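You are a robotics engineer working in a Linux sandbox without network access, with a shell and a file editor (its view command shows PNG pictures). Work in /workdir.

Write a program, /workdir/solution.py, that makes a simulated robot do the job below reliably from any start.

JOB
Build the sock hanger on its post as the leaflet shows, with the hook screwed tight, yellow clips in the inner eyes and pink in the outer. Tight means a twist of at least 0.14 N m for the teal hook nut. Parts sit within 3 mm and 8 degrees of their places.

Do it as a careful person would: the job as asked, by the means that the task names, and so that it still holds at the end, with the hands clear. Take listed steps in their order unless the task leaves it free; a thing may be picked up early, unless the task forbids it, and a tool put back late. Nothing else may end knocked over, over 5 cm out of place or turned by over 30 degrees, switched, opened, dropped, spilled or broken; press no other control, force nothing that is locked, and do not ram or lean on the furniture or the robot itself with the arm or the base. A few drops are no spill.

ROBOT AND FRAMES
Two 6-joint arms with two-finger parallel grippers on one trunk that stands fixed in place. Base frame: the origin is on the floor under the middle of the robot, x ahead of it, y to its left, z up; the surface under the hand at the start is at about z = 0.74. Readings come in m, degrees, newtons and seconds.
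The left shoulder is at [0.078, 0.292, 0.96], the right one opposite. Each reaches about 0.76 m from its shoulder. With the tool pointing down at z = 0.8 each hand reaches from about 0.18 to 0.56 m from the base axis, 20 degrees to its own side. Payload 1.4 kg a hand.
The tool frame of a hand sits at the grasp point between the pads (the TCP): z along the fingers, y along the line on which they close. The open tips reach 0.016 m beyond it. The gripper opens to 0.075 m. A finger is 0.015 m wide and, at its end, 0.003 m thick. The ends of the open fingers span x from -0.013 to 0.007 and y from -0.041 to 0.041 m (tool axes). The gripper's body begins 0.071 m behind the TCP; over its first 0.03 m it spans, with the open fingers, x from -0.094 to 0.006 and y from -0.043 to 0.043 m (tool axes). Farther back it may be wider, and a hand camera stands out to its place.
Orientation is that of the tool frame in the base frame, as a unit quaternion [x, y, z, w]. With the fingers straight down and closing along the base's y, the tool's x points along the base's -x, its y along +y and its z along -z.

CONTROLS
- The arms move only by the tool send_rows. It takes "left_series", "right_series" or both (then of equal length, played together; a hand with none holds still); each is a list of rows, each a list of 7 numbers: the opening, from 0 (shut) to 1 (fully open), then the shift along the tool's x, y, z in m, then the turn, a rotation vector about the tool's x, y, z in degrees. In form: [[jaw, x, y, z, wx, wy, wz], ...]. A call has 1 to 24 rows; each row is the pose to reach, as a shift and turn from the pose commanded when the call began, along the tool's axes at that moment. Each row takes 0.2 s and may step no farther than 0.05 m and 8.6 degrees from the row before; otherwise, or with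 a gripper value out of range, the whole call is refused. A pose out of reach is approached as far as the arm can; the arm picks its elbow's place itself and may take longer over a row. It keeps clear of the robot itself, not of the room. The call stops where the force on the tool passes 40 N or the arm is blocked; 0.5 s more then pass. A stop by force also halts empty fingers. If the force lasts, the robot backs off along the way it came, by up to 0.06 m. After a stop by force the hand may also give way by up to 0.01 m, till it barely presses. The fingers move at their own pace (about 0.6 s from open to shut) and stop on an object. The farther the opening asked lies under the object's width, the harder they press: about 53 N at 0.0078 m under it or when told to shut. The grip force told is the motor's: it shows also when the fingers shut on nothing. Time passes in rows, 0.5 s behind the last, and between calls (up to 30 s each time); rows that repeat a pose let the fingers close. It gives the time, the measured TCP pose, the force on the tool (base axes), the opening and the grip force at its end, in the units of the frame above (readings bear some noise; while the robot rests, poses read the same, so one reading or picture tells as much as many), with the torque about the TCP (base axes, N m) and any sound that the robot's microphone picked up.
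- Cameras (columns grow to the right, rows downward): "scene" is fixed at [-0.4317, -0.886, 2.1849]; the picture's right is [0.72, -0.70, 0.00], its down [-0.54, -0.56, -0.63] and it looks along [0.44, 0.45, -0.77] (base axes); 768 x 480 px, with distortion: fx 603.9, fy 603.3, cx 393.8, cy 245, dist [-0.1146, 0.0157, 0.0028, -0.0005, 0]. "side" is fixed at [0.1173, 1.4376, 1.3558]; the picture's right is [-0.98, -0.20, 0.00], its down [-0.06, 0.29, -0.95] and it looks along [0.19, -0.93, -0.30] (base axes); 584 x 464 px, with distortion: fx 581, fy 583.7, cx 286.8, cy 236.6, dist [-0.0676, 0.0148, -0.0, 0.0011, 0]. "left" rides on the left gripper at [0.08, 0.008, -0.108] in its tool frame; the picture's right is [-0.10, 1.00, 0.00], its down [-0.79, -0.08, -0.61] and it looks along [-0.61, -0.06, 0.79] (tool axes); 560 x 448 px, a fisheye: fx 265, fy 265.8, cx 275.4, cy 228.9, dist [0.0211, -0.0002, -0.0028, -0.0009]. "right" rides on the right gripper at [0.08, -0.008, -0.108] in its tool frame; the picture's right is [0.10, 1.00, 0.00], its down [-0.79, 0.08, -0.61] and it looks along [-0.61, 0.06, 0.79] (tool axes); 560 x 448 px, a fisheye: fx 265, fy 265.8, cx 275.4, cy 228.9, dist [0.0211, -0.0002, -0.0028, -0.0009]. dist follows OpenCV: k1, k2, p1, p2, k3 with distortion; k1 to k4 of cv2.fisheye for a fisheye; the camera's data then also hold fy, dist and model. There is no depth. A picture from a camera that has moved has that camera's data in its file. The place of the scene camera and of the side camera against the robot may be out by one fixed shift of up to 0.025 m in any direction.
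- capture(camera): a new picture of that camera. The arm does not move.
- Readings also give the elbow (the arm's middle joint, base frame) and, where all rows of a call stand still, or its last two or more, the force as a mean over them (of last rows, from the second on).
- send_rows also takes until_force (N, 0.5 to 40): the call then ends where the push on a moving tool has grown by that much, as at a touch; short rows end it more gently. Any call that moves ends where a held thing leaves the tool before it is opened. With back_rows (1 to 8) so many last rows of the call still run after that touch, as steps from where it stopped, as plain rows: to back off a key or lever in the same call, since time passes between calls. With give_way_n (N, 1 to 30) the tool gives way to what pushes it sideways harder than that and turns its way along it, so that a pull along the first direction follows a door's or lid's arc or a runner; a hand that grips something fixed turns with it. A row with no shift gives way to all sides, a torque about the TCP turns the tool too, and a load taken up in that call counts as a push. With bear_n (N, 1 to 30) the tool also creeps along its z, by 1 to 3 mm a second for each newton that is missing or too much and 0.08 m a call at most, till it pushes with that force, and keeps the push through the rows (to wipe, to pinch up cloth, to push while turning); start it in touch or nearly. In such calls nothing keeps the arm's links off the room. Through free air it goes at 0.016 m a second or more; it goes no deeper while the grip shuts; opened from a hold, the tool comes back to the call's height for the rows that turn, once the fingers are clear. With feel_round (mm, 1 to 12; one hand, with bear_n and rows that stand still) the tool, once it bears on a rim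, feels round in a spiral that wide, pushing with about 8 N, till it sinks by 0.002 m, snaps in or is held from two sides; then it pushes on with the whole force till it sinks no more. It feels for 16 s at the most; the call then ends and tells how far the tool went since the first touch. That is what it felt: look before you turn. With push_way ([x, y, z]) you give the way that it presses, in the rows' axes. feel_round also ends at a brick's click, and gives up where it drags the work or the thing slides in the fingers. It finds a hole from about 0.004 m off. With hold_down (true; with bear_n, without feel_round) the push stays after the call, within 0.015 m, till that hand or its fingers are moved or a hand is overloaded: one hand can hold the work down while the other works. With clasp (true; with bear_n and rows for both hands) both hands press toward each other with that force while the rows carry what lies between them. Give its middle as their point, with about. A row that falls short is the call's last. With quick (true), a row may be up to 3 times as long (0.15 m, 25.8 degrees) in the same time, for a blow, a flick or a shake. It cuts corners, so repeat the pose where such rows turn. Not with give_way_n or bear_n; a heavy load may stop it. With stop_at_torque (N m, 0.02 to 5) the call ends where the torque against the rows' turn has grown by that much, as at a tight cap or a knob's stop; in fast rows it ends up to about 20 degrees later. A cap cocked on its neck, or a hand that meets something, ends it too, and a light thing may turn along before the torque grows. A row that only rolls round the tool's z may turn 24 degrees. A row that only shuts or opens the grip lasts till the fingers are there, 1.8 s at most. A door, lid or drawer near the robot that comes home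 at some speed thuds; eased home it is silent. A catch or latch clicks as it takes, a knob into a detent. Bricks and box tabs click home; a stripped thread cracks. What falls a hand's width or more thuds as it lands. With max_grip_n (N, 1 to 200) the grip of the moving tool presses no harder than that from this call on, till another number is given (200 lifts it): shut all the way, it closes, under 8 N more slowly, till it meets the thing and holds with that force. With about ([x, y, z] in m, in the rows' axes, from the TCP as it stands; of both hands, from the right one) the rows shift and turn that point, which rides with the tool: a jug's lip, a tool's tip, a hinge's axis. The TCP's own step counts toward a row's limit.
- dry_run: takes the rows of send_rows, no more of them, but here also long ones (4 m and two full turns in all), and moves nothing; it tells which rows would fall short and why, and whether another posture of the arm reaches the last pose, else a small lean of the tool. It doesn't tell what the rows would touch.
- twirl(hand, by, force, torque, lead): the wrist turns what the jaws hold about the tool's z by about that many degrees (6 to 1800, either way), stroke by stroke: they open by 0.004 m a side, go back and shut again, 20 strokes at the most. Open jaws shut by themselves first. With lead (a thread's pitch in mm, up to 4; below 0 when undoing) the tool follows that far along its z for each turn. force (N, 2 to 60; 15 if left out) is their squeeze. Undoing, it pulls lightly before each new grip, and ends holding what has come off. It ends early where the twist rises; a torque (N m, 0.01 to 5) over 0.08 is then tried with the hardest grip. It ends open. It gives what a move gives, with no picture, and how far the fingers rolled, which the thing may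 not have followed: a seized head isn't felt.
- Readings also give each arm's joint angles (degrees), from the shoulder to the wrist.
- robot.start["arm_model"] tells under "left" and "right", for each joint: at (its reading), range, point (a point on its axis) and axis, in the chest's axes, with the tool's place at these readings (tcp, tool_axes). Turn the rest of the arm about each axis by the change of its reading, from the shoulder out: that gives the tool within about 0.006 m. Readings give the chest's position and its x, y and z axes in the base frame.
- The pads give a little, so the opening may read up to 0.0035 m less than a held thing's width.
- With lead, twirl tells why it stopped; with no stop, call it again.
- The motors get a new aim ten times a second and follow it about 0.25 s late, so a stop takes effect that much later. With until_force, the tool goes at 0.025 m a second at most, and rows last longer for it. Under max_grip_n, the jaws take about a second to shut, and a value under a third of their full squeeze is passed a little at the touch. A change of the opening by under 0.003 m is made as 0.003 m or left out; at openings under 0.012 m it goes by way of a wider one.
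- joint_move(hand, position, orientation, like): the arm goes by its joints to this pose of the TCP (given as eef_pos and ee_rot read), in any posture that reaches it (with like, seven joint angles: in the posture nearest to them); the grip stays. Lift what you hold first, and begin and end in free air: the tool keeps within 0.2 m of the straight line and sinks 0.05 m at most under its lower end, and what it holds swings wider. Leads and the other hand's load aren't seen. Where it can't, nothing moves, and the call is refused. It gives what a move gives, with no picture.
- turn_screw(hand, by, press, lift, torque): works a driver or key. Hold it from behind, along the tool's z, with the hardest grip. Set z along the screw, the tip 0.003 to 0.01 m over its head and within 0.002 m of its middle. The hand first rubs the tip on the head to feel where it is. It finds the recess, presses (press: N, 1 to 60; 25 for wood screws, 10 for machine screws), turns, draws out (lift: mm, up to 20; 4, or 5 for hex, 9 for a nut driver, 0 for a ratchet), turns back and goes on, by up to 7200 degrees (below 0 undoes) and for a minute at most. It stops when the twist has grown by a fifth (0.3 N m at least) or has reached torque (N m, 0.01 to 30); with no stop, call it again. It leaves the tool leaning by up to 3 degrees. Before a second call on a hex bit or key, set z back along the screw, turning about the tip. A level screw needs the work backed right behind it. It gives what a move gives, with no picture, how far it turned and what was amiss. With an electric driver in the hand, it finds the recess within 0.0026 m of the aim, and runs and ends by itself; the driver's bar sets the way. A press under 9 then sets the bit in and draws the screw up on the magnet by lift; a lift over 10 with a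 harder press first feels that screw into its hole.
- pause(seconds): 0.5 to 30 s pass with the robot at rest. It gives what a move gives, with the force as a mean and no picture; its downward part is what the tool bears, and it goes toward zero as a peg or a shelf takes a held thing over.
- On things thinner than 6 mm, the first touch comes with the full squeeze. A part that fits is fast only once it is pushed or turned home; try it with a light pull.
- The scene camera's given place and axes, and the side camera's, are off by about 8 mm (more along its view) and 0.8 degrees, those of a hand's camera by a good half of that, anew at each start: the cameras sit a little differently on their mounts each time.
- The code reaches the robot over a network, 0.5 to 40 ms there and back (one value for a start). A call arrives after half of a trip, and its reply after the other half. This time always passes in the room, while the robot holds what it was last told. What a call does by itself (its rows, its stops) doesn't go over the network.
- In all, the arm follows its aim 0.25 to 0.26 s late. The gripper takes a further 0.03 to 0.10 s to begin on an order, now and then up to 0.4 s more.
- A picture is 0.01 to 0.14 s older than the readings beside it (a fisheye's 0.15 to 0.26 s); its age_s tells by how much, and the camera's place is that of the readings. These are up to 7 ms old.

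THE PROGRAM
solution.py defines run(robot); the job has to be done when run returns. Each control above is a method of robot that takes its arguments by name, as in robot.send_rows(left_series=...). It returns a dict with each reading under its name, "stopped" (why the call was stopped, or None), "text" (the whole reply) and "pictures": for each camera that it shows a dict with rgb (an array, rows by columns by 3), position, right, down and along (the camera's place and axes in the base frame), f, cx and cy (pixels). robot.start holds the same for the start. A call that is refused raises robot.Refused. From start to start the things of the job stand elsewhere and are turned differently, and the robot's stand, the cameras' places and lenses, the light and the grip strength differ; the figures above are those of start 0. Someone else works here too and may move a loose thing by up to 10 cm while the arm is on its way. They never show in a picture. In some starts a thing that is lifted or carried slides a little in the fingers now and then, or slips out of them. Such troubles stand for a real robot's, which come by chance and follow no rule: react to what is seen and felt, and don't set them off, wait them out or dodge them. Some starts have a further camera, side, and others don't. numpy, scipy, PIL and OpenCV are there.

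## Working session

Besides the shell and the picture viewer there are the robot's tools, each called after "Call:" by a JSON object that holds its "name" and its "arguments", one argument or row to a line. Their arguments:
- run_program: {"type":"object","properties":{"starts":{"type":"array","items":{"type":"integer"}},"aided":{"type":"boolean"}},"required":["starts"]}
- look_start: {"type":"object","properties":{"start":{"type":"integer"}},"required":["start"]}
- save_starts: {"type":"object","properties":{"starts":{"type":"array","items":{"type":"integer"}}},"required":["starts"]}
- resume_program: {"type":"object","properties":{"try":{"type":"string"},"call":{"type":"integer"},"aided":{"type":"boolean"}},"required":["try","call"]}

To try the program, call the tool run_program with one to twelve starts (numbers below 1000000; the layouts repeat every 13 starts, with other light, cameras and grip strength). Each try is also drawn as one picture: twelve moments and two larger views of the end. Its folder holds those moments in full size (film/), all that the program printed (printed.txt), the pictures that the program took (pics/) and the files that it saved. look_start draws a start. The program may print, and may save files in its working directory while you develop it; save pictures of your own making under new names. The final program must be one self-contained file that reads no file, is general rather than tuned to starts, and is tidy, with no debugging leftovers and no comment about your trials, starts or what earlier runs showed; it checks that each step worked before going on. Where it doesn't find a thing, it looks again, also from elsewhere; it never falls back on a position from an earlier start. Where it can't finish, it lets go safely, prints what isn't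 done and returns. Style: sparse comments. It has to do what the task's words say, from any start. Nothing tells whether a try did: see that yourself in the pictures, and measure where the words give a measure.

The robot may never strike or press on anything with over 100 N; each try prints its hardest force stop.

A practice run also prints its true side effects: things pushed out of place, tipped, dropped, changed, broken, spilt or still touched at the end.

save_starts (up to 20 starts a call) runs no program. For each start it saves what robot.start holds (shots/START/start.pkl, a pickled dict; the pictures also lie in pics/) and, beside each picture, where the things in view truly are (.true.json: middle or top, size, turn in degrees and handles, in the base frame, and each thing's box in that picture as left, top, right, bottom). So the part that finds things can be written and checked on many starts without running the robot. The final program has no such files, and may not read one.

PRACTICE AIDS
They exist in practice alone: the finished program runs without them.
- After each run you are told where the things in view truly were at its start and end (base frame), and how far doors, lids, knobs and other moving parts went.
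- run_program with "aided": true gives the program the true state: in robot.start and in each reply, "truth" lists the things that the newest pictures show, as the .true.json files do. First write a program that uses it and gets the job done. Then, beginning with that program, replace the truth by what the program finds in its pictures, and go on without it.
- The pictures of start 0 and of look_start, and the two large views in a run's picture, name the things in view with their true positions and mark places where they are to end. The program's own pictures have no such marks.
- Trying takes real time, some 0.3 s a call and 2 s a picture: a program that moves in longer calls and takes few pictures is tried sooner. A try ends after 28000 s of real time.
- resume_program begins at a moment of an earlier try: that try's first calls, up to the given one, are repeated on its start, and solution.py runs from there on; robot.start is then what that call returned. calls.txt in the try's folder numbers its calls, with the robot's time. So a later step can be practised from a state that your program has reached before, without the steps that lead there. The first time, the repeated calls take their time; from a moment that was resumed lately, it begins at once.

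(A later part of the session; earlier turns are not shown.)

```bash
cd /workdir; cat src/j_build.py; grep -n "" runs/041_start2011/replies.txt | grep -iE "reach|short|itself|clear" | cut -c1-420 | head -12
```

```text
from i_skills import *


# ---------------------------------------------------------------- the job

TIGHT = 0.3
STROKE = 90 * DEG
ON_STUD = spread((0.3, 0.3, 1.5), (0.5, 0.5, 8))


def hook_grip(nut, turn, pitch, up=0.0):
    return tool_pose([0, 0, nut.pose[2, 3] + (RING_HEIGHT - 4) * MM + up], turn, pitch)


def roll(arm, nut, start, end, pitch, up=0.0, **options):
    shares = np.linspace(0, 1, 2 + int(abs(end - start) / (6 * DEG)))[1:]
    return arm.trace([hook_grip(nut, start + (end - start) * share, pitch, up) for share in shares], **options)


class Builder(Handler):
    def __init__(self, robot):
        super().__init__(robot)
        self.tight, self.twists, self.stuck = False, [], 0

    def places(self, kind):
        if kind in CLIPS:
            return [Station(kind, EYES[kind], entries=ENTRIES[kind], host=host) for host in self.world.of(ARM) if self.seated(host)]
        return [Station(kind, pose, any_turn=kind is NUT, entries=ENTRIES[kind]) for pose in PLACES[kind]]

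    def seated(self, part):
        kind = part.kind
        for pose in (station.pose @ twin for station in self.places(kind) for twin in kind.symmetries[:1 if kind.round else 2]):
            miss, axes = (part.pose - pose)[:3, 3] / MM, (part.pose * pose)[:3, :3].sum(0)
            if (np.hypot(*miss[:2]) < 3 + (kind is NUT) and abs(miss[2]) < 3 + THREAD * (kind is NUT)
                    and axes[0 if kind is ARM else 2:].min() > math.cos(7 * DEG)):
                return True
        return False

    def unseated(self, kind):
        return [part for part in self.world.of(kind) if not self.seated(part)]

    def carry(self, part, step):
        """Does one step; after a mishap it frees the hands and looks for the part again."""
        log("STEP", part.kind.name, show(part.pose), step.arm.hand, desc(step.tool), "c%.1f" % step.cost, step.target and show(step.target.pose))  # dbg
        try:
            self.take(part, step)
            self.put(step.arm, step.target) if step.target else self.set_down(step.arm)
            if step.target and step.target.host and not self.seated(part):
                self.find_again(part)
        except Mishap as mishap:
            step.arm.spurned.append(step.tool)
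            self.recover(mishap)
            self.find_again(step.target and step.target.host, part)
        checkpoint(self)  # dbg

    def find_again(self, *parts):
        for part in filter(None, parts):
            views = self.inspect(part.centre + AROUND_SPOT / 2, 2)
            try:
                self.refit(part, views, 2, 2)
            except Mishap:
                self.world.parts.remove(part)
                self.survey(part.centre)

    def advance(self, parts, goals):
        """Brings one of the parts a step nearer to a goal; if no hand gets at any, looks anew or draws the board nearer."""
        for plan in (lambda part: self.planner.first_step(part, goals(part)), self.planner.odd_step):
            steps = [(part, step) for part in parts for step in [plan(part)] if step]
            if steps:
                self.stuck = 0
                return self.carry(*min(steps, key=lambda pair: pair[1].cost))
        self.stuck += 1
        log("STUCK", self.stuck, [show(part.pose) for part in parts])  # dbg
        if self.stuck > 6:
            raise Mishap("a part is lost or out of reach")
        if self.stuck % 2 == 0 and any(part.centre[1] < -0.1 for part in parts):
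            return self.swing_to(SWING)
        parts = parts or self.unseated(ARM)
        self.world.parts = [part for part in self.world.parts if part not in parts]
        self.survey(parts[0].centre if parts else None)

    def swing_to(self, angle):
        for _ in range(2):
            try:
                if abs(angle - self.swung) > 2.5 * DEG:
                    self.swing_board(angle - self.swung)
            except Mishap as mishap:
                self.recover(mishap)

    def recover(self, mishap):
        print(f"Trying again: {mishap}.")
        log("MISHAP", mishap)  # dbg
        self.free_hands()

    def strays(self):
        return [part for kind in CLIPS for part in self.unseated(kind) if apart(kind, kind.stows, part.pose).min() > 6 * MM]

    def tidy(self):
        """Hangs stray clips in the racks while there is still room to turn them."""
        for _ in range(8 * len(self.strays())):
            if self.strays() and self.stuck < 4:
                self.advance(self.strays(), self.planner.stows)
        self.swing_to(0)

    def install(self, kind):
        def goals(part):
            places = self.places(kind)
            return [places[i] for i in self.planner.vacant(part, [station.pose for station in places])]

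        for _ in range(12 + 6 * kind.count):
            parts = self.unseated(kind)
            if not parts and not self.world.missing(kind):
                self.check([ARM, kind] if kind is OUTER_CLIP else [kind])
                if not self.unseated(kind) and not self.world.missing(kind):
                    return
            else:
                self.advance([part for part in parts if goals(part)], goals)
        raise Mishap(f"not every {kind.name} could be put in its place")

    def check(self, kinds):
        """Looks the hanger over from two sides."""
        parts = [part for kind in kinds for part in self.world.of(kind)]
        views = self.inspect(np.array([part.centre for part in self.world.parts if self.seated(part)]), 2, lowest=0.9)
        for part in parts:
            try:
                self.refit(part, views, (1.3, 1.3, 2), 1.5)
                truth(part)  # dbg
            except Mishap:
                self.find_again(part)

    def watch_nut(self, arm, nut):
        nut.pose, nut.cover = placed(0, 0, nut.pose[2, 3] / MM, heading(nut.pose)), ON_STUD
        self.refit(nut, [self.look(arm)])
        truth(nut)  # dbg

    def grip_hook(self, arm, nut, turn, pitch):
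        """Grips the hook by its faces at about that heading; gives the exact one."""
        self.watch_nut(arm, nut)
        turn += wrap(2 * (heading(nut.pose) - turn)) / 2
        self.reach(arm, hook_grip(nut, turn, pitch))
        arm.set_jaw(0)
        arm.grip = arm.width
        if not 3 * MM < arm.width < 10 * MM:
            raise Mishap("the hook was not caught")
        return turn

    def screw_stance(self, nut):
        """The hand, the middle heading and the pitch that leave the joints most room through a half turn."""
        def merit(stance):
            arm, middle, pitch = stance
            tools = hook_grip(nut, middle + np.linspace(-STROKE, STROKE + 8 * DEG, 9), pitch)
            return min(8 * DEG, *(slack(arm.calibration.joints(tool, arm.way)) for tool in tools),
                       *slack(arm.calibration.bent_joints(tools), TRUE_LIMITS)) + pitch / 10

        return max(((arm, math.atan2(*-arm.calibration.shoulder[1::-1, 3]) + lead * DEG, pitch * DEG)
                    for arm in self.arms for lead in (0, -10, 10) for pitch in (10, 15, 20)), key=merit)

    def twist(self, back=1):
        """How far a recent torque reading lies over those of the freely running nut."""
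        return self.twists[-back] - np.percentile(self.twists, 25) if len(self.twists) >= back else 0.0

    def stroke(self, arm, nut, turn, end, pitch):
        """Turns the gripped hook toward a heading, in short steps once it goes hard; gives the heading reached."""
        stops, stopped = 0, False
        while turn > end + 2 * DEG and not self.tight:
            hard = stopped or self.twist() > 0.08
            goal = max(end, turn - (8 if hard else 60) * DEG)
            stopped = not roll(arm, nut, turn, goal, pitch, -MM, free=False, stop_at_torque=1.0 if hard else 0.3)
            stops += stopped
            if stops > 6 or not arm.gripping:
                raise Mishap("the hook does not turn")
            if stopped:
                turn += wrap(heading(arm.tool) + math.pi - turn)
            else:
                self.twists.append(arm.reading("torque")[2])
                turn, self.tight = goal, self.twist() > TIGHT and self.twist(2) > 0.7 * TIGHT
                log("  twist", round(turn / DEG), arm.reading("torque") * 100, "%.2f" % self.twist(), "%.1f" % ((arm.aim - arm.q)[5] / DEG))  # dbg
        return turn

    def skew(self):
        """How far the hanger is turned in the play of its post, judged by its outer clips."""
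        spots = [clip.centre for clip in self.world.of(OUTER_CLIP) if self.seated(clip)]
        return sum(wrap(4 * (math.atan2(y, x) - SLOTS[0])) / 4 for x, y, _ in spots) / max(len(spots), 1)

    def centre(self, arm):
        """Turns the hanger by the gripped hook to the middle of its play."""
        parts, start, turn = [part for kind in [ARM] + CLIPS for part in self.world.of(kind) if self.seated(part)], arm.tool, 0.0
        for tries in range(4, -1, -1):
            self.world.fit_turn(parts, self.look(arm))
            log("centre %.2f %.2f" % (self.skew() / DEG, turn / DEG), hanger(), arm.reading("torque") * 100)  # dbg
            if abs(self.skew()) < 0.25 * DEG or not tries:
                return
            turn = np.clip(turn + self.skew(), -2 * HUB_PLAY, 2 * HUB_PLAY)
            arm.glide(start @ spin(EZ, turn), free=False)

    def turn_hook(self, nut):
        """Screws the hook down in half turns until the twist has grown enough; if it is tight already, centres the hanger."""
        arm, middle, pitch = self.screw_stance(nut)
        log("screw", arm.hand, middle / DEG, pitch / DEG)  # dbg
        turn, least, arm.opening = middle, middle - STROKE + 12 * DEG, 64 * MM
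        self.park(self.arms[arm is self.arms[0]])
        arm.set_jaw(arm.opening)
        self.travel(arm, arm.calibration.joints(hook_grip(nut, middle, pitch, 50 * MM), arm.way))
        self.watch_nut(arm, nut)
        self.reach(arm, hook_grip(nut, middle, pitch))
        for _ in range(16):
            start = least + (heading(nut.pose) - least) % math.pi
            roll(arm, nut, turn, start, pitch)
            turn = self.grip_hook(arm, nut, start, pitch)
            hold = inv(arm.tool) @ nut.pose
            if self.tight:
                self.centre(arm)
            else:
                turn = self.stroke(arm, nut, turn, middle - STROKE, pitch)
            nut.pose = arm.tool @ hold
            arm.relax()
            arm.set_jaw(arm.opening)
            if self.tight:
                break
        roll(arm, nut, turn, middle, pitch)
        self.reach(arm, hook_grip(nut, middle, pitch, 50 * MM))
        self.watch_nut(arm, nut)

    def try_hook(self):
        for nut in self.world.of(NUT):
            try:
                self.turn_hook(nut)
            except Mishap as mishap:
                self.recover(mishap)
                self.find_again(nut)
        checkpoint(self)  # dbg

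    def tighten(self):
        for attempt in range(5):
            if attempt == 2:
                self.swing_to(SWING)
            self.install(NUT)
            self.try_hook()
            self.tight &= any(self.seated(nut) and nut.pose[2, 3] < (NUT_SEAT + 2.5) * MM for nut in self.world.of(NUT))
            if self.tight:
                self.swing_to(0)
                return self.check([ARM])
        raise Mishap("the hook nut could not be screwed tight")

    def build(self):
        self.wake()
        self.survey()
        checkpoint(self)  # dbg
        self.assemble()

    def assemble(self):
        self.tidy()
        self.install(ARM)
        self.install(DISC)
        self.tighten()
        for _ in range(4):
            for kind in CLIPS:
                if self.unseated(kind) or self.world.missing(kind):
                    self.install(kind)
            log("SKEW %.2f" % (self.skew() / DEG), hanger())  # dbg
            if abs(self.skew()) > 0.5 * DEG:
                self.try_hook()
            self.swing_to(0)
            self.check(KINDS)
            log("FINAL %.2f" % (self.skew() / DEG), hanger())  # dbg
            if not self.undone() and abs(self.skew()) < 0.8 * DEG:
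                return

    def undone(self):
        counts = {kind: len(self.unseated(kind)) + self.world.missing(kind) for kind in KINDS}
        return [f"{count} {kind.name}(s) not in place" for kind, count in counts.items() if count] + ["hook not tight"] * (not self.tight)


def run(robot):
    builder = Builder(robot)
    try:
        builder.build()
    except (Mishap, robot.Refused) as mishap:
        print(f"Stopped: {mishap}.")
        builder.free_hands()
    for arm in builder.arms:
        with contextlib.suppress(Mishap, robot.Refused):
            builder.park(arm)
    print("Not done: " + "; ".join(builder.undone()) + "." if builder.undone() else "The sock hanger is built.")
623:right hand out of reach, approached as far as the arm can: row 3 (row 3: the arm would meet the robot's body; short by 0.004 m and 0.0 degrees)
665:right hand out of reach, approached as far as the arm can: row 1 (row 1: the arm would meet the robot's body; short by 0.006 m and 0.0 degrees)
707:right hand out of reach, approached as far as the arm can: row 1 (row 1: the arm would meet the robot's body; short by 0.007 m and 1.0 degrees)
772:right hand out of reach, approached as far as the arm can: row 1 (row 1: the arm would meet the robot's body; short by 0.007 m and 0.0 degrees)
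944:right hand out of reach, approached as far as the arm can: row 4 (row 4: the arm would meet the robot's body; short by 0.015 m and 0.0 degrees)
```

```bash
cd /workdir; sed -n 1,200p src/g_plan.py
```

```text
from f_world import *


# ---------------------------------------------------------------- planning

BACK = placed(0, 0, -30)
TOUCHING = 2.5 * MM


def surface(shape, count, keep=lambda points: points[:, 0] < 9):
    cloud = np.random.default_rng(0).uniform(shape.low, shape.high, (150000, 3))
    cloud = np.concatenate([shape.edges[:, 0], cloud[abs(shape.distance(cloud) + 0.4 * MM) < 0.4 * MM][:4000]])
    return thinned(cloud[keep(cloud)], count)


def hand_points():
    """Rows of a point on the hand, the side of the finger that it rides on, and the room that it needs."""
    camera = Shape([box(BLACK, (-20, 20), (-28, 28), (-36, 4), placed(80, 0, -108) @ spin(EY, -37 * DEG)),
                    box(BLACK, (10, 80), (-25, 25), (-150, -112))])
    body = Shape([box(BLACK, (-94, 7), (-43, 43), (-110, -71)), box(BLACK, (-90, 7), (-22, 22), (-71, -55)),
                  box(BLACK, (-84, 0), (-42, 42), (-270, -110))])
    groups = [(surface(camera, 70), 0, 7), (surface(body, 200, lambda p: p[:, 2] > -0.112), 0, 2),
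              (surface(body, 50, lambda p: p[:, 2] < -0.112), 0, 10)]
    z = np.arange(-71, 16, 1.5)
    _, front, pad, _, outer = (np.interp(z, FINGER[::-1, 0], column[::-1]) for column in FINGER.T)
    ridges = np.r_[np.c_[front, pad + 2, z][z < -9], np.c_[7.5 + 0 * z, outer, z][z < -9][::2]] * MM
    lip = np.c_[front, pad, z][z > -9] * MM
    for side, finger in FINGERS.items():
        groups += [(surface(finger, 60, lambda p: p[:, 2] > -0.01), side, 0), (lip * [1, side, 1], side, 0),
                   (surface(finger, 60, lambda p: p[:, 2] < -0.01), side, 3), (ridges * [1, side, 1], side, 3)]
    return np.array([[*point, side, room * MM] for points, side, room in groups for point in points])


HAND = hand_points()
TIPS = HAND[HAND[:, 2] > 11 * MM]
HAND_CORNERS = HAND[np.unique((HAND[:, :3] @ Rotation.random(300, 0).as_matrix()[:, 0].T).argmax(0))]


def hand_cloud(width, points=HAND):
    return points[:, :3] + np.asarray(width)[..., None, None] / 2 * points[:, 3:4] * EY


class Grasps:
    """Ways to hold a kind of part: the tool's pose in the part's frame, the width there, and a cost."""

    DEPTHS = [(0, 2, 0.0), (1, 7, 0.2), (2, 10, 0.7), (3, 12.5, 1.5)]
    SPARES = [(14, 0), (7, 1)]

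    def __init__(self, kind, pinches):
        rows = []
        for pinch, width, cost, swings in pinches:
            pinch = pinch @ spin(EY, math.pi - np.radians(swings))
            for x, z, shallow in self.DEPTHS[:3 if width > 20 and kind is not DISC else 4]:
                rows += [(pose, width * MM, (width + spare) * MM, cost + shallow + tight) for pose in pinch @ placed(-x, 0, -z)
                         for spare, tight in self.SPARES[:2 if kind in CLIPS else 1]]
        poses, widths, openings, costs = map(np.array, zip(*rows))

        def room(x, z, width):
            points = apply(poses @ placed(x, 0, z), hand_cloud(width))
            return kind.shape.distance(points.reshape(-1, 3)).reshape(len(poses), -1).min(1) / MM

        fits = (room(0, 0, widths) > -1.6) & np.all([room(0, z, openings) > 1.5 for z in (0, -15, -30)], axis=0)
        costs += 2.0 * (np.minimum(room(-2, 1, widths), room(2, 1, widths)) < (-0.7 if kind is ARM else -1.6))
        self.poses, self.widths, self.openings, self.costs = poses[fits], widths[fits], openings[fits], costs[fits]


ABOVE, AROUND, SIDES = np.arange(-60, 61, 10), np.arange(-180, 180, 10), np.r_[-140:-39:20, 40:141:20]
PINCHES = {
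    ARM: [(placed(x, 0, 5, turn), 14, cost, ABOVE) for turn in (0, math.pi) for x, cost in ((22, 0.2), (28, 0), (80, 1), (86, 1))],
    DISC: [(placed(0, 0, z), 57, cost, ABOVE) for z, cost in ((4, 0), (6, 1))],
    NUT: [(placed(0, 0, 9) @ turn, 27.6, 0.5, AROUND) for turn in turns(24)]
    + [(placed(0, 0, RING_HEIGHT + RING - 4) @ turn, 7, 0, ABOVE) for turn in turns(2)]
    + [(placed(0, 0, RING_HEIGHT, math.pi / 2) @ turn, 46.8, 2, AROUND) for turn in turns(2)]
    + [(placed(0, 0, RING_HEIGHT, math.pi / 2) @ spin(EX, angle * DEG) @ placed(0, RING, 0) @ turn, 8, 3, SIDES)
       for angle in range(-30, 181, 30) for turn in turns(2)],
    **{kind: [(placed(0, 0, z, math.pi / 2), width, cost, AROUND) for z, width, cost in ((7, 21.2, 0), (-27, 11, 2), (-47, 10, 3))]
       + [(placed(0, 0, z, math.pi / 2), 21.2, cost, ABOVE) for z, cost in ((9, 0), (10.5, 0.7))] for kind in CLIPS}}
GRASPS = {kind: Grasps(kind, pinches) for kind, pinches in PINCHES.items()}
LAST_RESORTS = {
    ARM: [(placed(x, 0, 5) @ spin(EX, turn), width, 1) for x in (0, 10, 40, 70, 98)
          for turn, width in ((0, 14), (math.pi / 2, 10), (math.pi, 14), (-math.pi / 2, 10))]
    + [(placed(x, 0, 5) @ turn, 26, 2) for x in (INNER_EYE, OUTER_EYE) for turn in turns(2)],
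    DISC: [(placed(18, 0, 4) @ spin(EX, turn), 8, 2) for turn in (math.pi / 2, -math.pi / 2)],
    NUT: [],
    **{kind: [(placed(0, 0, z), 13.5 + z / 12, 1) for z in range(-56, -15, 4)]
       + [(placed(0, 0, z), width, 0.5) for z, width in ((-6, 16.4), (3, 21.2), (10, 21.2))] for kind in CLIPS}}
ODD_PINCHES = {kind: [pinch[:3] for pinch in PINCHES[kind] + LAST_RESORTS[kind]] for kind in KINDS}


class Station:
    """A place for a part: its poses that come to the same, the way out, and the heights at which it has to go in."""

    def __init__(self, kind, pose, slide=np.zeros(3), cost=0.0, any_turn=False, entries=(), host=None):
        self.offset, self.cost, self.entries, self.host = pose, cost, entries, host
        pose = self.pose
        upright = abs(pose[2, 2]) > 0.6
        if kind.round and not upright:
            level = frame(pose[:3, 3], along(pose[:3, 2], np.cross(EZ, pose[:3, 2])))
            self.poses = level @ kind.symmetries[[0, 1, 11, 12, 13, 23]]
        else:
            self.poses = pose @ (turns(24) if any_turn else kind.symmetries)
        self.slide = slide
        self.rise = slide + (72 if kind in CLIPS and upright else 28) * MM * EZ

    @property
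    def pose(self):
        return self.host.face_up @ self.offset if self.host else self.offset


def stance_cost(arm, tools):
    """Low for a hand that points down with its joints well inside their limits, away from poses that have failed."""
    read, true = arm.calibration.rough_joints(tools), arm.calibration.bent_joints(tools)
    room = np.minimum(slack(read), slack(true, TRUE_LIMITS)) / DEG
    cost = np.where(room > 2, (np.maximum(14 - room, 0) / 10) ** 2 + 2 * (1 + tools[..., 2, 2]), np.inf)
    cost += (np.maximum(50 - np.minimum(read[..., 2], true[..., 2] + 12 * DEG) / DEG, 0) / 18) ** 2
    near = np.isfinite(cost) & (tools[..., 0, 3] - arm.calibration.shoulder[0, 3] < 0.3)
    cost[near] += room_cost((trunk_room(forward(arm.hand, read[near])) - 4 * MM) / 3.5)
    for miss in (tools - tool for tool in arm.spurned):
        cost += 9 * ((abs(miss[..., :3, :3]).max((-2, -1)) < 0.3) & (np.linalg.norm(miss[..., :3, 3], axis=-1) < 15 * MM))
    return cost


def room_cost(room):
    return np.where(room > 0.6 * MM, 1.5 * (np.maximum(6 - room / MM, 0) / 5) ** 2, np.inf)


def squeeze_cost(room):
    return (np.maximum(3.5 - room / MM, 0) / 1.5) ** 2


def minimise(judge, bounds, count, tries, rng, kept=20):
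    """Tries random numbers, then ones ever nearer to the best; judge gives their costs and a result."""
    low, high, scale = np.transpose(bounds)
    numbers = rng.uniform(low, high, (count, len(low)))
    for scatter in (8, 6, 4, 2, 1):
        best = numbers[np.argsort(judge(numbers)[0])[:kept]]
        jitter = rng.normal(size=(tries, len(low))) * scatter * scale
        numbers = np.clip(np.r_[best, best[rng.integers(kept, size=tries)] + jitter], low, high)
    return judge(numbers)[1]


Step = namedtuple("Step", "arm tool hold width opening way_out target cost")


class Planner:
    STEP_COST = 5

    def __init__(self, world, arms):
        self.world, self.arms = world, arms

    def room(self, tools, width, without=None, far=8 * MM, points=HAND):
        distances = self.world.distance(apply(tools, hand_cloud(width, points)), without, far + 10 * MM)
        return np.minimum((distances - points[:, 4]).min(-1), far)

    def part_room(self, part, poses, far=15 * MM):
        return self.world.distance(apply(poses, part.kind.skin), part, far).min(-1)

    def exits(self, part):
        """Straight up if that is free; otherwise slides out from under what covers the part."""
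        kind = part.kind
        straight = Station(kind, part.pose)
        least = min(self.part_room(part, part.pose), 0) - 0.7 * MM

        def free(station):
            way = np.concatenate([np.linspace(0 * EZ, station.slide, 8), np.linspace(station.slide, station.slide + 84 * MM * EZ, 13)])
            room = self.part_room(part, shifted(part.pose, way))
            return room.min() > least and room[-10:].min() > 3 * MM

        if apart(kind, np.concatenate([kind.stows, PLACES[kind]]), part.pose).min() < 8 * MM or free(straight):
            return [straight]
        found = []
        for way in turns(16)[:, :3, 0]:
            slides = (Station(kind, part.pose, (length * way + 2 * EZ) * MM, length / 40) for length in range(15, 110, 15))
            found += itertools.islice(filter(free, slides), 1)
        return found or [straight]

    def vacant(self, part, poses):
        rivals = CLIPS if part.kind in CLIPS else [part.kind]
        others = np.array([p.centre for p in self.world.parts if p is not part and p.kind in rivals] + [np.zeros(3)])
        return [i for i, pose in enumerate(poses) if np.linalg.norm(others - apply(pose, part.kind.centre), axis=1).min() > 22 * MM]

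    def stows(self, part):
        """Free places in the racks, on the rails and on the pegs; those near a part that lies loose cost more."""
        kind = part.kind
        entries = {ARM: (), DISC: (8,), NUT: (11,)}.get(kind, ENTRIES[kind])
        lying = np.array([p.centre for p in self.world.parts if p is not part and p.centre[2] < 0.775] + [np.zeros(3)])
        poses = kind.stows[self.vacant(part, kind.stows)]
        crowding = np.exp(-(np.linalg.norm(poses[:, None, :3, 3] - lying, axis=-1) / 0.09) ** 2).sum(1) * (kind in CLIPS)
        return [Station(kind, pose, cost=4 * cost, any_turn=kind is NUT, entries=entries) for pose, cost in zip(poses, crowding)
                if kind is not ARM or self.part_room(part, shifted(pose, 4 * MM * EZ)) > 3 * MM]

    def rests(self, part):
        """Free spots on the mat."""
        kind = part.kind
        lying = kind.rests[:1] if kind.round else kind.rests
        lying = (turns(1 if kind is DISC else 12)[:, None] @ lying).reshape(-1, 4, 4)
        lying = shifted(lying, -apply(lying, kind.centre[None])[:, 0] * [1, 1, 0])
        poses = np.concatenate([placed(x, y, MAT_TOP) @ lying for x in range(-125, 90, 50) for y in range(-140, 380, 65)])
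        skin = apply(poses, kind.skin[:70])
        on_mat = on_board(skin, -5 * MM).all(1)
```

```bash
cd /workdir; grep -n -B2 -A22 "def trunk_room" src/a_geom.py; grep -n "trunk_room" src/*.py; grep -c "would meet" runs/0*/replies.txt | grep -v ":0"; cat t82.py; cat src/dbg.py | head -70
```

```text
157-
158-
159:def trunk_room(tools):
160-    """Room between the hand and the robot's own stand and shoulders."""
161-    spheres = np.array([(-34, 25, -48, 36), (-34, -25, -48, 36), (94, 0, -123, 5), (8, 39, 8, 2), (8, -39, 8, 2)]) * MM
162-    x, y, z = np.moveaxis(apply(tools, spheres[:, :3]), -1, 0)
163-    stand = np.linalg.norm(np.maximum([x - 0.164, abs(y) - 0.435, z - 0.865], 0), axis=0)
164-    shoulder = np.linalg.norm([x - 0.06, abs(y) - 0.3, np.maximum(z - 0.975, 0)], axis=0) - 0.063
165-    return (np.minimum(stand, shoulder) - spheres[:, 3]).min(-1)
166-
167-
168-def weight_torques(hand, q):
169-    frames = chain(hand, q)
170-    origins = [F[:3, 3] for F in frames]
171-    masses = [(1, 1.3, (origins[1] + origins[2]) / 2), (2, 1.0, (origins[2] + origins[3]) / 2),
172-              (3, 0.45, origins[4]), (5, 0.9, apply(frames[6], [-0.044, 0, -0.1]))]
173-    moments = [sum(mass * (centre - origins[j]) for link, mass, centre in masses if link >= j) for j in range(6)]
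174-    return np.array([frames[j][:3, :3] @ AXES[j] @ skew(9.81 * EZ) @ moments[j] for j in range(6)])
175-
176-
177-def read_joints(reply, hand):
178-    """Joint angles, sharpened by the finer reading of the TCP."""
179-    q = np.radians(np.delete(reply[hand + "_joint angles"], 2)) - [0, 0, 0, 0, math.pi / 2, 0]
180-    if hand == "left":
181-        q *= [-1, 1, 1, 1, -1, -1]
src/a_geom.py:159:def trunk_room(tools):
src/g_plan.py:117:    cost[near] += room_cost((trunk_room(forward(arm.hand, read[near])) - 4 * MM) / 3.5)
src/g_plan.py:410:        room = np.minimum(room, trunk_room(forward(arm.hand, joints)))
runs/022_start0/replies.txt:1
runs/022_start10/replies.txt:4
runs/023_start9/replies.txt:1
runs/039_start2011/replies.txt:1
runs/040_start2011/replies.txt:3
runs/041_start2011/replies.txt:5
"""t82.py RUN c0 c1: moves with start, change, lead and miss"""
from u import *
from j_build import *
R=glob.glob('runs/'+sys.argv[1])[0];f=open(R+'/moves.pkl','rb')
while 1:
    try: c,hand,start,path,before,aim,q,lead,way,free=pickle.load(f)
    except EOFError: break
    if int(sys.argv[2])<=c<=int(sys.argv[3]):
        F=lambda v:' '.join('%5.1f'%x for x in (v/DEG)[:4])
        print(c,hand[0],'%2d'%len(path),'goal',(path[-1]/DEG).round()[:4],'| chg',F(path[-1]-start),'| lead',F(lead),'| aim-q',F(aim-q),'| miss',F(q-path[-1]),(gap(forward(hand,q),forward(hand,path[-1]))/U).round(1)[:3],'' if free else 'T')
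from a_geom import *
import pickle,time,copy,os
np.set_printoptions(precision=1,suppress=True,linewidth=200)
U=np.r_[[MM]*3,[DEG]*3]
KEPT=[];T0=time.time();CLOCK=[None]
def log(*a):
    if a[0]=='MISHAP': STATE['mishaps']=STATE.get('mishaps',0)+1
    with open('log.txt','a') as f: print('%4d'%(time.time()-T0),CLOCK[0]() if CLOCK[0] else '',*a,file=f)
def show(T): return '%s z%s x%s'%((T[:3,3]/MM).round(1),np.array2string(T[:3,2],precision=2),np.array2string(T[:3,0],precision=2))
def desc(T): return 'at %s tilt %.0f head %.0f'%((T[:3,3]/MM).round(),math.acos(min(1,-T[2,2]))/DEG,math.atan2(-T[0,1],T[1,1])/DEG)
def keep(v,W):
    v=copy.copy(v);v.parts=[(p.kind.name,p.pose) for p in W.parts];v.rgb=v.rgb.astype(np.uint8);os.makedirs('views',exist_ok=True);KEPT.append(0);pickle.dump(v,open('views/%03d.pkl'%(len(KEPT)-1),'wb'))

STATE=dict(truth=None,calls=0)
def truth(part):
    tr=STATE['truth']
    if not tr: return
    hub=STATE.get('hub')
    if hub is None: return
    sh=part.kind.shape;mine=apply(part.pose,(sh.low+sh.high)/2)
    c=[(apply(spin(EZ,-STATE.get('yaw',0)*DEG),np.array(t['centre'])-[hub[0],hub[1],0]),t) for t in tr if part.kind.name.split()[-1] in t['name'] and (part.kind.name.split()[0] in t['name'])]
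    if c:
        p,t=min(c,key=lambda x:np.linalg.norm(x[0]-mine));log('   TRUTH',p/MM,'yaw',t.get('yaw'),'tilt',t.get('tilt'),'mine-true',(mine-p)/MM)
class Enough(Exception): pass
class Proxy:
    def __init__(s,robot): s.robot=robot;s.start=robot.start;s.Refused=robot.Refused;s.t=robot.start.get('t',0);CLOCK[0]=lambda:'c%d t%.0f'%(STATE['calls'],s.t);STATE['truth']=robot.start.get('truth')
    def __getattr__(s,name):
        def f(**kw):
            r=getattr(s.robot,name)(**kw);STATE['calls']+=1;s.t=r.get('t',s.t);STATE['truth']=r.get('truth',STATE['truth'])
            for t in STATE['truth'] or ():
                if t['name']=='brown work board': STATE['yaw']=t['yaw']+90
                if t['name']=='hanger hub':
                    was=STATE.setdefault('hub0',t['centre']);STATE['hub']=t['centre']
                    if math.dist(was,t['centre'])>.0015: log('BOARD MOVED',(np.array(t['centre'])-was)/MM,STATE.get('yaw'));STATE['hub0']=t['centre']
            if s.t>STATE.get('limit',1e9) or STATE.get('mishaps',0)>STATE.get('most',99): raise Enough()
            if name!='capture':
                with open('replies.txt','a') as o: print('---',STATE['calls'],name,{k:v for k,v in kw.items() if 'series' not in k},'\n',r.get('text'),file=o)
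                if r.get('stopped'): log('STOPPED',r['stopped'])
                if r.get('sound') or r.get('heard'): log('SOUND',r.get('sound') or r.get('heard'))
            return r
        return f
def checkpoint(w):
    import c_models as c,io
    class P(pickle.Pickler):
        def persistent_id(s,o):
            if isinstance(o,c.Kind): return o.name
            if isinstance(o,Proxy): return 'robot'
            if isinstance(o,dict) and 'pictures' in o: return 'reply'
    os.makedirs('cp',exist_ok=True)
    with open('cp/%d.pkl'%STATE['calls'],'wb') as f: P(f).dump((w,STATE['calls'],STATE.get('hub')))
    log('CHECKPOINT',STATE['calls'])
def restore(file,robot):
    import c_models as c
    class P(pickle.Unpickler):
        def persistent_load(s,n): return robot if n=='robot' else (robot and robot.start) if n=='reply' else next(k for k in c.KINDS if k.name==n)
    w,STATE['calls'],STATE['hub']=P(open(file,'rb')).load();return w
def record(*a):
    with open('moves.pkl','ab') as f: pickle.dump((STATE['calls'],)+a,f)
def hanger():
    hub=STATE.get('hub');out=[]
    for t in STATE['truth'] or ():
        if t['name']=='hanger hub': out.append('hub %d'%(t['yaw']+90))
        if t['name']=='teal hook nut': out.append('nut %d'%t['yaw'])
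    arms=sorted((math.atan2(t['centre'][1]-hub[1],t['centre'][0]-hub[0])/DEG) for t in STATE['truth'] or () if t['name']=='teal hanger arm')
    return ' '.join(out)+' arms '+' '.join('%.1f'%(a%90-45) for a in arms)
```

```bash
cd /workdir; sed -n 200,470p src/g_plan.py
```

```text
        on_mat = on_board(skin, -5 * MM).all(1)
        poses, skin = poses[on_mat], skin[on_mat]
        skin[..., 2] = np.maximum(skin[..., 2], (MAT_TOP + 9) * MM)
        free = np.ones(len(poses), bool)
        for lift in np.arange(0, 76, 15) * MM:
            free &= self.world.distance(skin + lift * EZ, part, 10 * MM).min(1) > 8 * MM
        return [Station(kind, pose, cost=0.5) for pose in poses[free]]

    def visit_room(self, part, tools, widths, openings, slides, rises):
        """Room round the open hand as it comes in, and round the shut one on the part's way out."""
        stages = [(tools @ placed(0, 0, -back), openings) for back in (0, 8, 18, 30)]
        stages += [(shifted(tools, slides + (rises - slides) * share), widths) for share in np.arange(7) / 6]
        stages += [(shifted(tools, slides * share), widths) for share in np.arange(5) / 5 if np.any(slides)]
        room = np.full(len(tools), np.inf)
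        for poses, width in stages:
            left = room > -2 * MM
            room[left] = np.minimum(room[left], self.room(poses[left], (width + 0 * left)[left], part))
        return room

    def visit_cost(self, arm, tools, rises):
        return (stance_cost(arm, tools) + stance_cost(arm, shifted(tools, rises))
                + stance_cost(arm, tools @ BACK)) / 3

    def first_step(self, part, goals):
        """The first move of the cheapest chain of grasps that brings a part to one of the goals, or None."""
        exits = self.exits(part)
        step = self.cheapest(part, exits, goals, [])
        if step is None or step.cost > 2.4 * self.STEP_COST:
            stops = [s for s in self.stows(part) + self.rests(part) if apart(part.kind, s.pose, part.pose) > 10 * MM]
            step = self.cheapest(part, exits, goals, stops) or step
        return step

    def cheapest(self, part, exits, goals, stops):
        """Shortest path over visits (a station, a hand and a grasp); only promising ones are checked for room."""
        grasps, stations = GRASPS[part.kind], exits + goals + stops
        count = len(grasps.poses)
        visits = []
        for s, station in enumerate(stations):
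            rows = (station.poses[:, None, 2:3] @ grasps.poses)[:, :, 0]
            heights = np.einsum("vgi,gpi->vgp", rows[..., :3], hand_cloud(grasps.openings, HAND_CORNERS))
            floor = (MAT_TOP if station.pose[2, 3] > 0.757 or s >= len(exits) else TABLE_TOP) * MM
            room = (heights - HAND_CORNERS[:, 4]).min(-1) + rows[..., 3] - floor
            v, g = np.nonzero((room > 0.6 * MM) & (rows[..., 2] < 0.1))
            tools, room = station.poses[v] @ grasps.poses[g], room[v, g]
            if station.pose[2, 2] > 0.6:
                room[tools[:, 2, 3] < station.pose[2, 3]] = 0
            if station.entries or s < len(exits):
                for width in (grasps.widths[g], grasps.openings[g]):
                    left = room > 0.6 * MM
                    room[left] = np.minimum(room[left], self.room(tools[left], width[left], part, 6 * MM, TIPS))
            visits.append([column[room > 0.6 * MM] for column in (np.full(len(g), s), g, tools, room)])
        place, grasp, tools, room = map(np.concatenate, zip(*visits))
        slides, rises, extra = (np.array([getattr(s, name) for s in stations])[place] for name in ("slide", "rise", "cost"))
        base = np.array([self.visit_cost(arm, tools, rises) + extra for arm in self.arms])
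        hand, visit = np.nonzero(np.isfinite(base))
        base, grip, at = base[hand, visit], hand * count + grasp[visit], place[visit]
        grip_cost = np.tile(grasps.costs, 2) + self.STEP_COST
        checked = np.zeros(len(room), bool)

        def least(index, values, size):
            result = np.full(size, np.inf)
            np.minimum.at(result, index, values)
            return result

        def spread_from(first, last, cost):
            resting_cost = np.full(len(stations), np.inf)
            for _ in range(3):
                resting_cost[first:last] = 0
                holding_cost = least(grip, resting_cost[at] + cost, 2 * count)
                resting_cost = least(at, (holding_cost + grip_cost)[grip] + cost, len(stations))
            resting_cost[first:last] = 0
            return resting_cost, holding_cost

        def through(cost):
            come, come_held = spread_from(0, len(exits), cost)
            go, go_held = spread_from(len(exits), len(exits) + len(goals), cost)
            cost = cost + grip_cost[grip]
            return cost + come[at] + go_held[grip], cost + come_held[grip] + go[at], go

        for _ in range(60):
            cost = base + room_cost(room[visit])
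            total = np.minimum(*through(cost)[:2])
            known = np.where(checked[visit], cost, np.inf)
            picks, _, go = through(known)
            picks = np.where(at < len(exits), picks, np.inf)
            if picks.min(initial=np.inf) <= total.min(initial=np.inf) + 0.3:
                break
            total[checked[visit]] = np.inf
            batch = np.argsort(total)[:120]
            batch = np.unique(visit[batch[np.isfinite(total[batch])]])
            room[batch] = self.visit_room(part, tools[batch], grasps.widths[grasp[batch]], grasps.openings[grasp[batch]],
                                          slides[batch], rises[batch])
            checked[batch] = True
        if not np.isfinite(picks).any():
            return None
        pick = picks.argmin()
        put = np.where((grip == grip[pick]) & (at >= len(exits)), known + go[at], np.inf).argmin()
        g, source = grasp[visit[pick]], stations[at[pick]]
        way_out = [np.r_[shift, 0, 0, 0] for shift in (source.slide, source.rise) if shift.any()]
        tool = tools[visit[pick]]
        hold = inv(tool) @ part.pose if part.kind in CLIPS else inv(grasps.poses[g])
        return Step(self.arms[hand[pick]], tool, hold, grasps.widths[g], grasps.openings[g], way_out, stations[at[put]], picks[pick])

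    def odd_pinches(self, part, numbers, most=3000):
        """Costs and steps for pinches given by their number, spin, swing, skew, depth and play."""
        choice, spins, swings, skews, depths, plays = numbers.T
        places, widths, costs = (np.array(column)[choice.astype(int)] for column in zip(*ODD_PINCHES[part.kind]))
        pads = part.pose @ spin(EZ, spins * part.kind.round) @ places @ spin(EY, swings)
        swivels = frame(pads[:, :3, 3]) @ spin(EZ, skews) @ frame(-pads[:, :3, 3])
        floor = np.where(on_board(pads[:, :3, 3], 10 * MM), MAT_TOP, TABLE_TOP) * MM
        tips = swivels @ pads
        tips[:, 2, 3] = np.maximum(tips[:, 2, 3], floor + 4.5 * MM)
        tips = tips @ placed(-1.5, 0, -16)
        heights = apply(tips, hand_cloud(widths * MM / np.cos(skews) + plays, HAND_CORNERS))[..., 2] - HAND_CORNERS[:, 4]
        depths = np.minimum((heights.min(1) - floor - 0.5 * MM) / np.maximum(-tips[:, 2, 2], 0.1), depths)
        tools = tips @ frame(np.outer(depths, EZ))
        holds = inv(tools) @ swivels @ part.pose
        stances = np.array([stance_cost(arm, tools) for arm in self.arms])
        costs = (costs + stances.min(0) + (skews / (22 * DEG)) ** 2 + (pads[:, 2, 1] / 0.3) ** 2
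                 + (np.maximum(7 - depths / MM, 0) / 3) ** 2 + ((10 - plays / MM) / 4) ** 2)
        k = np.nonzero(np.isfinite(costs) & (pads[:, 2, 2] < -0.25) & (abs(pads[:, 2, 1]) < 0.55) & (depths > 2 * MM))[0][:most]
        x, y, z = np.moveaxis(apply(inv(tools[k]) @ part.pose, part.kind.skin) / MM, -1, 0)
        between = (z < 18) & (x < 9.5) & (x > np.interp(-z, -FINGER[:, 0], FINGER[:, 1]) - 2.5)
        low, high = np.where(between, y, 0).min(1) * MM, np.where(between, y, 0).max(1) * MM
        tools[k] = tools[k] @ frame(np.outer((low + high) / 2, EY))
        openings, room = plays.copy(), np.full(len(tools), -np.inf)
        openings[k] += high - low
        shanks = HAND[HAND[:, 2] < 8 * MM]
        room[k] = np.min([self.room(tools[k], openings[k], part, points=shanks),
                          self.room(tools[k], widths[k] * MM, part, points=shanks[::4]),
                          self.room(tools[k], openings[k], part, points=TIPS) + 4 * MM], axis=0)
        costs = np.where(openings < OPENING, costs + squeeze_cost(room), np.inf)
        best = costs.argmin()
        return costs, Step(self.arms[stances[:, best].argmin()], tools[best], holds[best], widths[best] * MM, openings[best],
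                           None, None, costs[best])

    def odd_step(self, part):
        """A step that only brings a part out into the open, for where no proper grasp has room; or None."""
        steps = []
        for askew in (10, 30, 50, 65) * 3:
            bounds = [(0, len(ODD_PINCHES[part.kind]) - 0.1, 0.1), (-9, 9, DEG), (-9, 9, DEG), (-askew * DEG, askew * DEG, DEG),
                      (3 * MM, 12 * MM, 0.3 * MM), (4.5 * MM, 10 * MM, 0.3 * MM)]
            step = minimise(lambda numbers: self.odd_pinches(part, numbers), bounds, 50000, 400, self.world.rng)
            room = self.room(step.tool @ frame(np.outer(np.arange(0, -33, -4) * MM, EZ)), step.opening, part).min()
            if room > -TOUCHING and step.cost + stance_cost(step.arm, step.tool @ BACK) < min([99] + [s.cost for s in steps]):
                bounds = [(4 * MM, 30 * MM, MM)] + [(0, 1, 0.03)] * 2 + [(-0.07, 0.07, 1.5 * MM)] * 2 + [(-0.35, 0.35, 0.7 * DEG)] * 3
                steps += filter(None, [minimise(lambda numbers: self.ways_out(part, step, numbers), bounds, 400, 80, self.world.rng)])
                log("odd", desc(step.tool), "%.1f room %.1f" % (step.cost, room / MM), [round(s.cost, 1) for s in steps])  # dbg
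            if steps and askew == 65:
                break
        return min(steps, key=lambda step: step.cost, default=None)

    def ways_out(self, part, step, numbers):
        """Costs of ways that lift a part a little, draw it aside and raise it; and the step with the best, if that is clear."""
        lifts, leans, aside = numbers[:, :1], numbers[:, 1:3], np.insert(numbers[:, 3:], 2, 0, axis=1)
        ups = np.r_[EZ, 0, 0, 0] - leans[..., None] * np.r_[EZ + step.tool[:3, 2], 0, 0, 0]
        corners = np.cumsum(np.stack([lifts * ups[:, 0], aside, 0.08 * ups[:, 1]], axis=1), axis=1)
        shares = np.array([np.interp(np.r_[-0.5:1.01:0.25, 1.1:2:0.13], range(-1, 3), row) for row in np.eye(4)[1:]]).T
        tools = nudged(step.tool, (shares @ corners).reshape(-1, 6)).reshape(len(numbers), -1, 4, 4)
        costs = stance_cost(step.arm, tools).mean(1) + np.linalg.norm(aside * [25, 25, 0, 3, 3, 2], axis=1)
        k = np.isfinite(costs)
        leeway = np.where(np.arange(len(shares)) < 4, 2 * MM - min(self.part_room(part, step.tool @ step.hold), 0), 0)
        rooms = np.full((2, len(numbers)), -np.inf)
        rooms[0, k] = (self.part_room(part, tools[k] @ step.hold) + leeway).min(1)
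        rooms[1, k] = self.room(tools[k], step.width, part, points=HAND[::2]).min(1)
        costs += squeeze_cost(rooms).sum(0) / 2 + leeway[0] / (2 * MM)
        best = costs.argmin()
        clear = rooms[:, best].min() > -TOUCHING
        return costs, step._replace(way_out=list(corners[best]), cost=step.cost + costs[best]) if clear else None

    def landing(self, arm, count=20000):
        """A tool pose that lays the held part on a free spot of the mat, flat or so that it tips over flat; or None."""
        part, rng = arm.held, self.world.rng
        tools = tool_pose(rng.uniform([-0.14, -0.17, 0], [0.1, 0.38, 0], (count, 3)), rng.uniform(-2.4, 2.4, count),
                          rng.uniform(-0.6, 1.3, count), rng.normal(0, 0.3, count))
        skin = apply(tools @ arm.hold, part.kind.skin[:80])
        hand = apply(tools, hand_cloud(arm.opening, HAND_CORNERS))[..., 2] - HAND_CORNERS[:, 4]
        rise = (MAT_TOP + 1.5) * MM - np.minimum(skin[..., 2].min(1), hand.min(1))
        tools[:, 2, 3] += rise
        poses = tools @ arm.hold
        centres = apply(poses, part.kind.centre[None])[:, 0]
        outward = unit((centres - arm.calibration.shoulder[:3, 3]) * [1, 1, 0])
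        cost = self.visit_cost(arm, tools, 40 * MM * EZ) + centres[:, 2] / (2 * MM) + (poses[:, :3, 2] * outward).sum(1)
        cost += np.linalg.norm(centres - part.centre, axis=1) / 0.15 + 15 * (part.kind is ARM) * (abs(poses[:, 2, 2]) < 0.5)
        cost[~on_board(skin, -10 * MM).all(1)] = np.inf
        best = np.argsort(cost)[:min(400, np.isfinite(cost).sum())]
        flat = skin[best, :30] * [1, 1, 0]
        near = [self.world.distance(flat + (MAT_TOP + height) * MM * EZ, part, height * MM).min(1) / MM for height in (10, 45)]
        cost = cost[best] + np.where(near[0] > 8, (45 - near[1]) / 8, np.inf)
        best, cost = best[np.argsort(cost)[:40]], np.sort(cost)[:40]
        cost += room_cost(self.visit_room(part, tools[best], arm.width, arm.opening, np.zeros(3), 40 * MM * EZ))
        return tools[best[cost.argmin()]] if np.isfinite(cost).any() else None

    def best_pose(self, arm, station):
        """Of a station's poses, the one that suits the way the part is held; None if none does."""
        part = arm.held
        poses = station.pose @ turns(72) if part.kind.round else station.poses
        tools = poses @ inv(arm.hold)
        cost = self.visit_cost(arm, tools, station.rise)
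        best = np.argsort(cost)[:min(40, np.isfinite(cost).sum())]
        if not len(best):
            return None
        tools = shifted(tools[best], 2 * MM * EZ)
        cost = cost[best] + room_cost(self.visit_room(part, tools, arm.width, arm.opening, station.slide, station.rise) + MM)
        return poses[best[cost.argmin()]] if np.isfinite(cost.min()) else None

    def path_room(self, arm, joints):
        tools = arm.calibration.tool(arm.q, arm.way) @ inv(forward(arm.hand, arm.q + arm.calibration.state[6:12]))
        tools = tools @ forward(arm.hand, joints + arm.calibration.state[6:12])
        room = self.room(tools, arm.width, arm.held, 14 * MM)
        room = np.minimum(room, trunk_room(forward(arm.hand, joints)))
        return np.minimum(room, self.part_room(arm.held, tools @ arm.hold)) if arm.held else room

    def route(self, arm, goal):
        """Corners of a path among the joints that keeps the hand and its load clear, or None."""
        rng, ends = self.world.rng, np.array([arm.q, goal])
        rooms, spots = self.path_room(arm, ends), forward(arm.hand, ends)[:, :3, 3]

        def moved(q, shift):
            return arm.calibration.bounded(inverse(arm.hand, shifted(forward(arm.hand, q), np.asarray(shift) * MM)))

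        def clear(corners):
            joints = np.concatenate([np.linspace(a, b, 2 + int(np.linalg.norm((b - a) * [0.5, 0.5, 0.4, 0.25, 0.2, 0.1]) / (8 * MM)))
                                     for a, b in zip(corners, corners[1:])])
            gone = np.linalg.norm(forward(arm.hand, joints)[:, None, :3, 3] - spots, axis=-1)
            need = np.minimum((rooms - 1.5 * MM + gone * margin / 60).min(1), margin * MM)
            return all((self.path_room(arm, joints[i::3]) > need[i::3]).all() for i in range(min(3, len(joints))))

        def climbs(q):
            ways = [[q, moved(q, height * EZ)] for height in (25, 50, 80, 120, 180)]
            for aside in rng.normal([0, 0, 10], [35, 35, 10], (tries, 3)):
                ways.append([q, moved(q, aside), moved(q, aside + rng.normal([-10, 0, 130], [25, 25, 40]))])
            return [[q]] + list(itertools.islice(filter(clear, ways), 8))

        for margin, tries in ((12, 0), (12, 40), (5, 100)):
            if clear(ends):
                return [goal]
            paths = [first + last[::-1] for first, last in itertools.product(climbs(arm.q), climbs(goal))]
            for path in sorted(paths, key=lambda path: np.linalg.norm(np.diff(path, axis=0), axis=1).sum()):
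                if clear(path):
                    return path[1:]
        return None

    def lowered(self, arm):
        """The tool's pose straight below, where the hand or its load is about to touch."""
        tools = shifted(arm.tool, np.outer(np.arange(0, -200, -2) * MM, EZ))
        room = np.minimum(self.room(tools, arm.opening, arm.held), self.part_room(arm.held, tools @ arm.hold))
        return tools[np.argmax(room < min(room[0] - 0.5 * MM, MM))]

    def viewpoint(self, arms, points, before, lowest, reach=0.22):
        """An arm and its joints for a clear view of the points, from another side than the views before."""
        rng, middle, count = self.world.rng, points.mean(0), 1500
        options = []
        for arm in arms:
            tools = tool_pose(np.zeros(3), rng.uniform(-2, 2, count), rng.uniform(-0.4, 0.9, count), rng.normal(0, 0.3, count))
            cameras = tools @ arm.mount
            sight = cameras[:, :3, :3] @ unit(np.array([0, -0.3, 1]))
            distance = reach * rng.uniform(0.85, 1.7, count)
            eyes = middle - sight * distance[:, None]
            tools[:, :3, 3] = eyes - cameras[:, :3, 3]
            cost = stance_cost(arm, tools) + 3 * distance / reach + 8 * np.maximum(sight[:, 2] + 0.7, 0)
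            cost[tools[:, 2, 3] < lowest] = np.inf
            for view in before:
                cost += 6 * np.exp((sight @ unit(middle - view.pose[:3, 3]) - 1) / 0.08)
            best = np.argsort(cost)[:min(50, np.isfinite(cost).sum())]
            scene = Scene(self.world.items())
            for i in best[self.room(tools[best], OPENING, far=25 * MM) > 20 * MM] if len(best) else ():
                seen = scene.cast(eyes[i], unit(points - eyes[i]))[0] > np.linalg.norm(points - eyes[i], axis=1) - 3 * MM
                options.append((cost[i] - 5 * seen.mean(), arm, tools[i]))
        _, arm, tool = min(options, key=lambda option: option[0], default=(0, None, None))
        return arm, arm and arm.calibration.joints(tool, arm.way)
```

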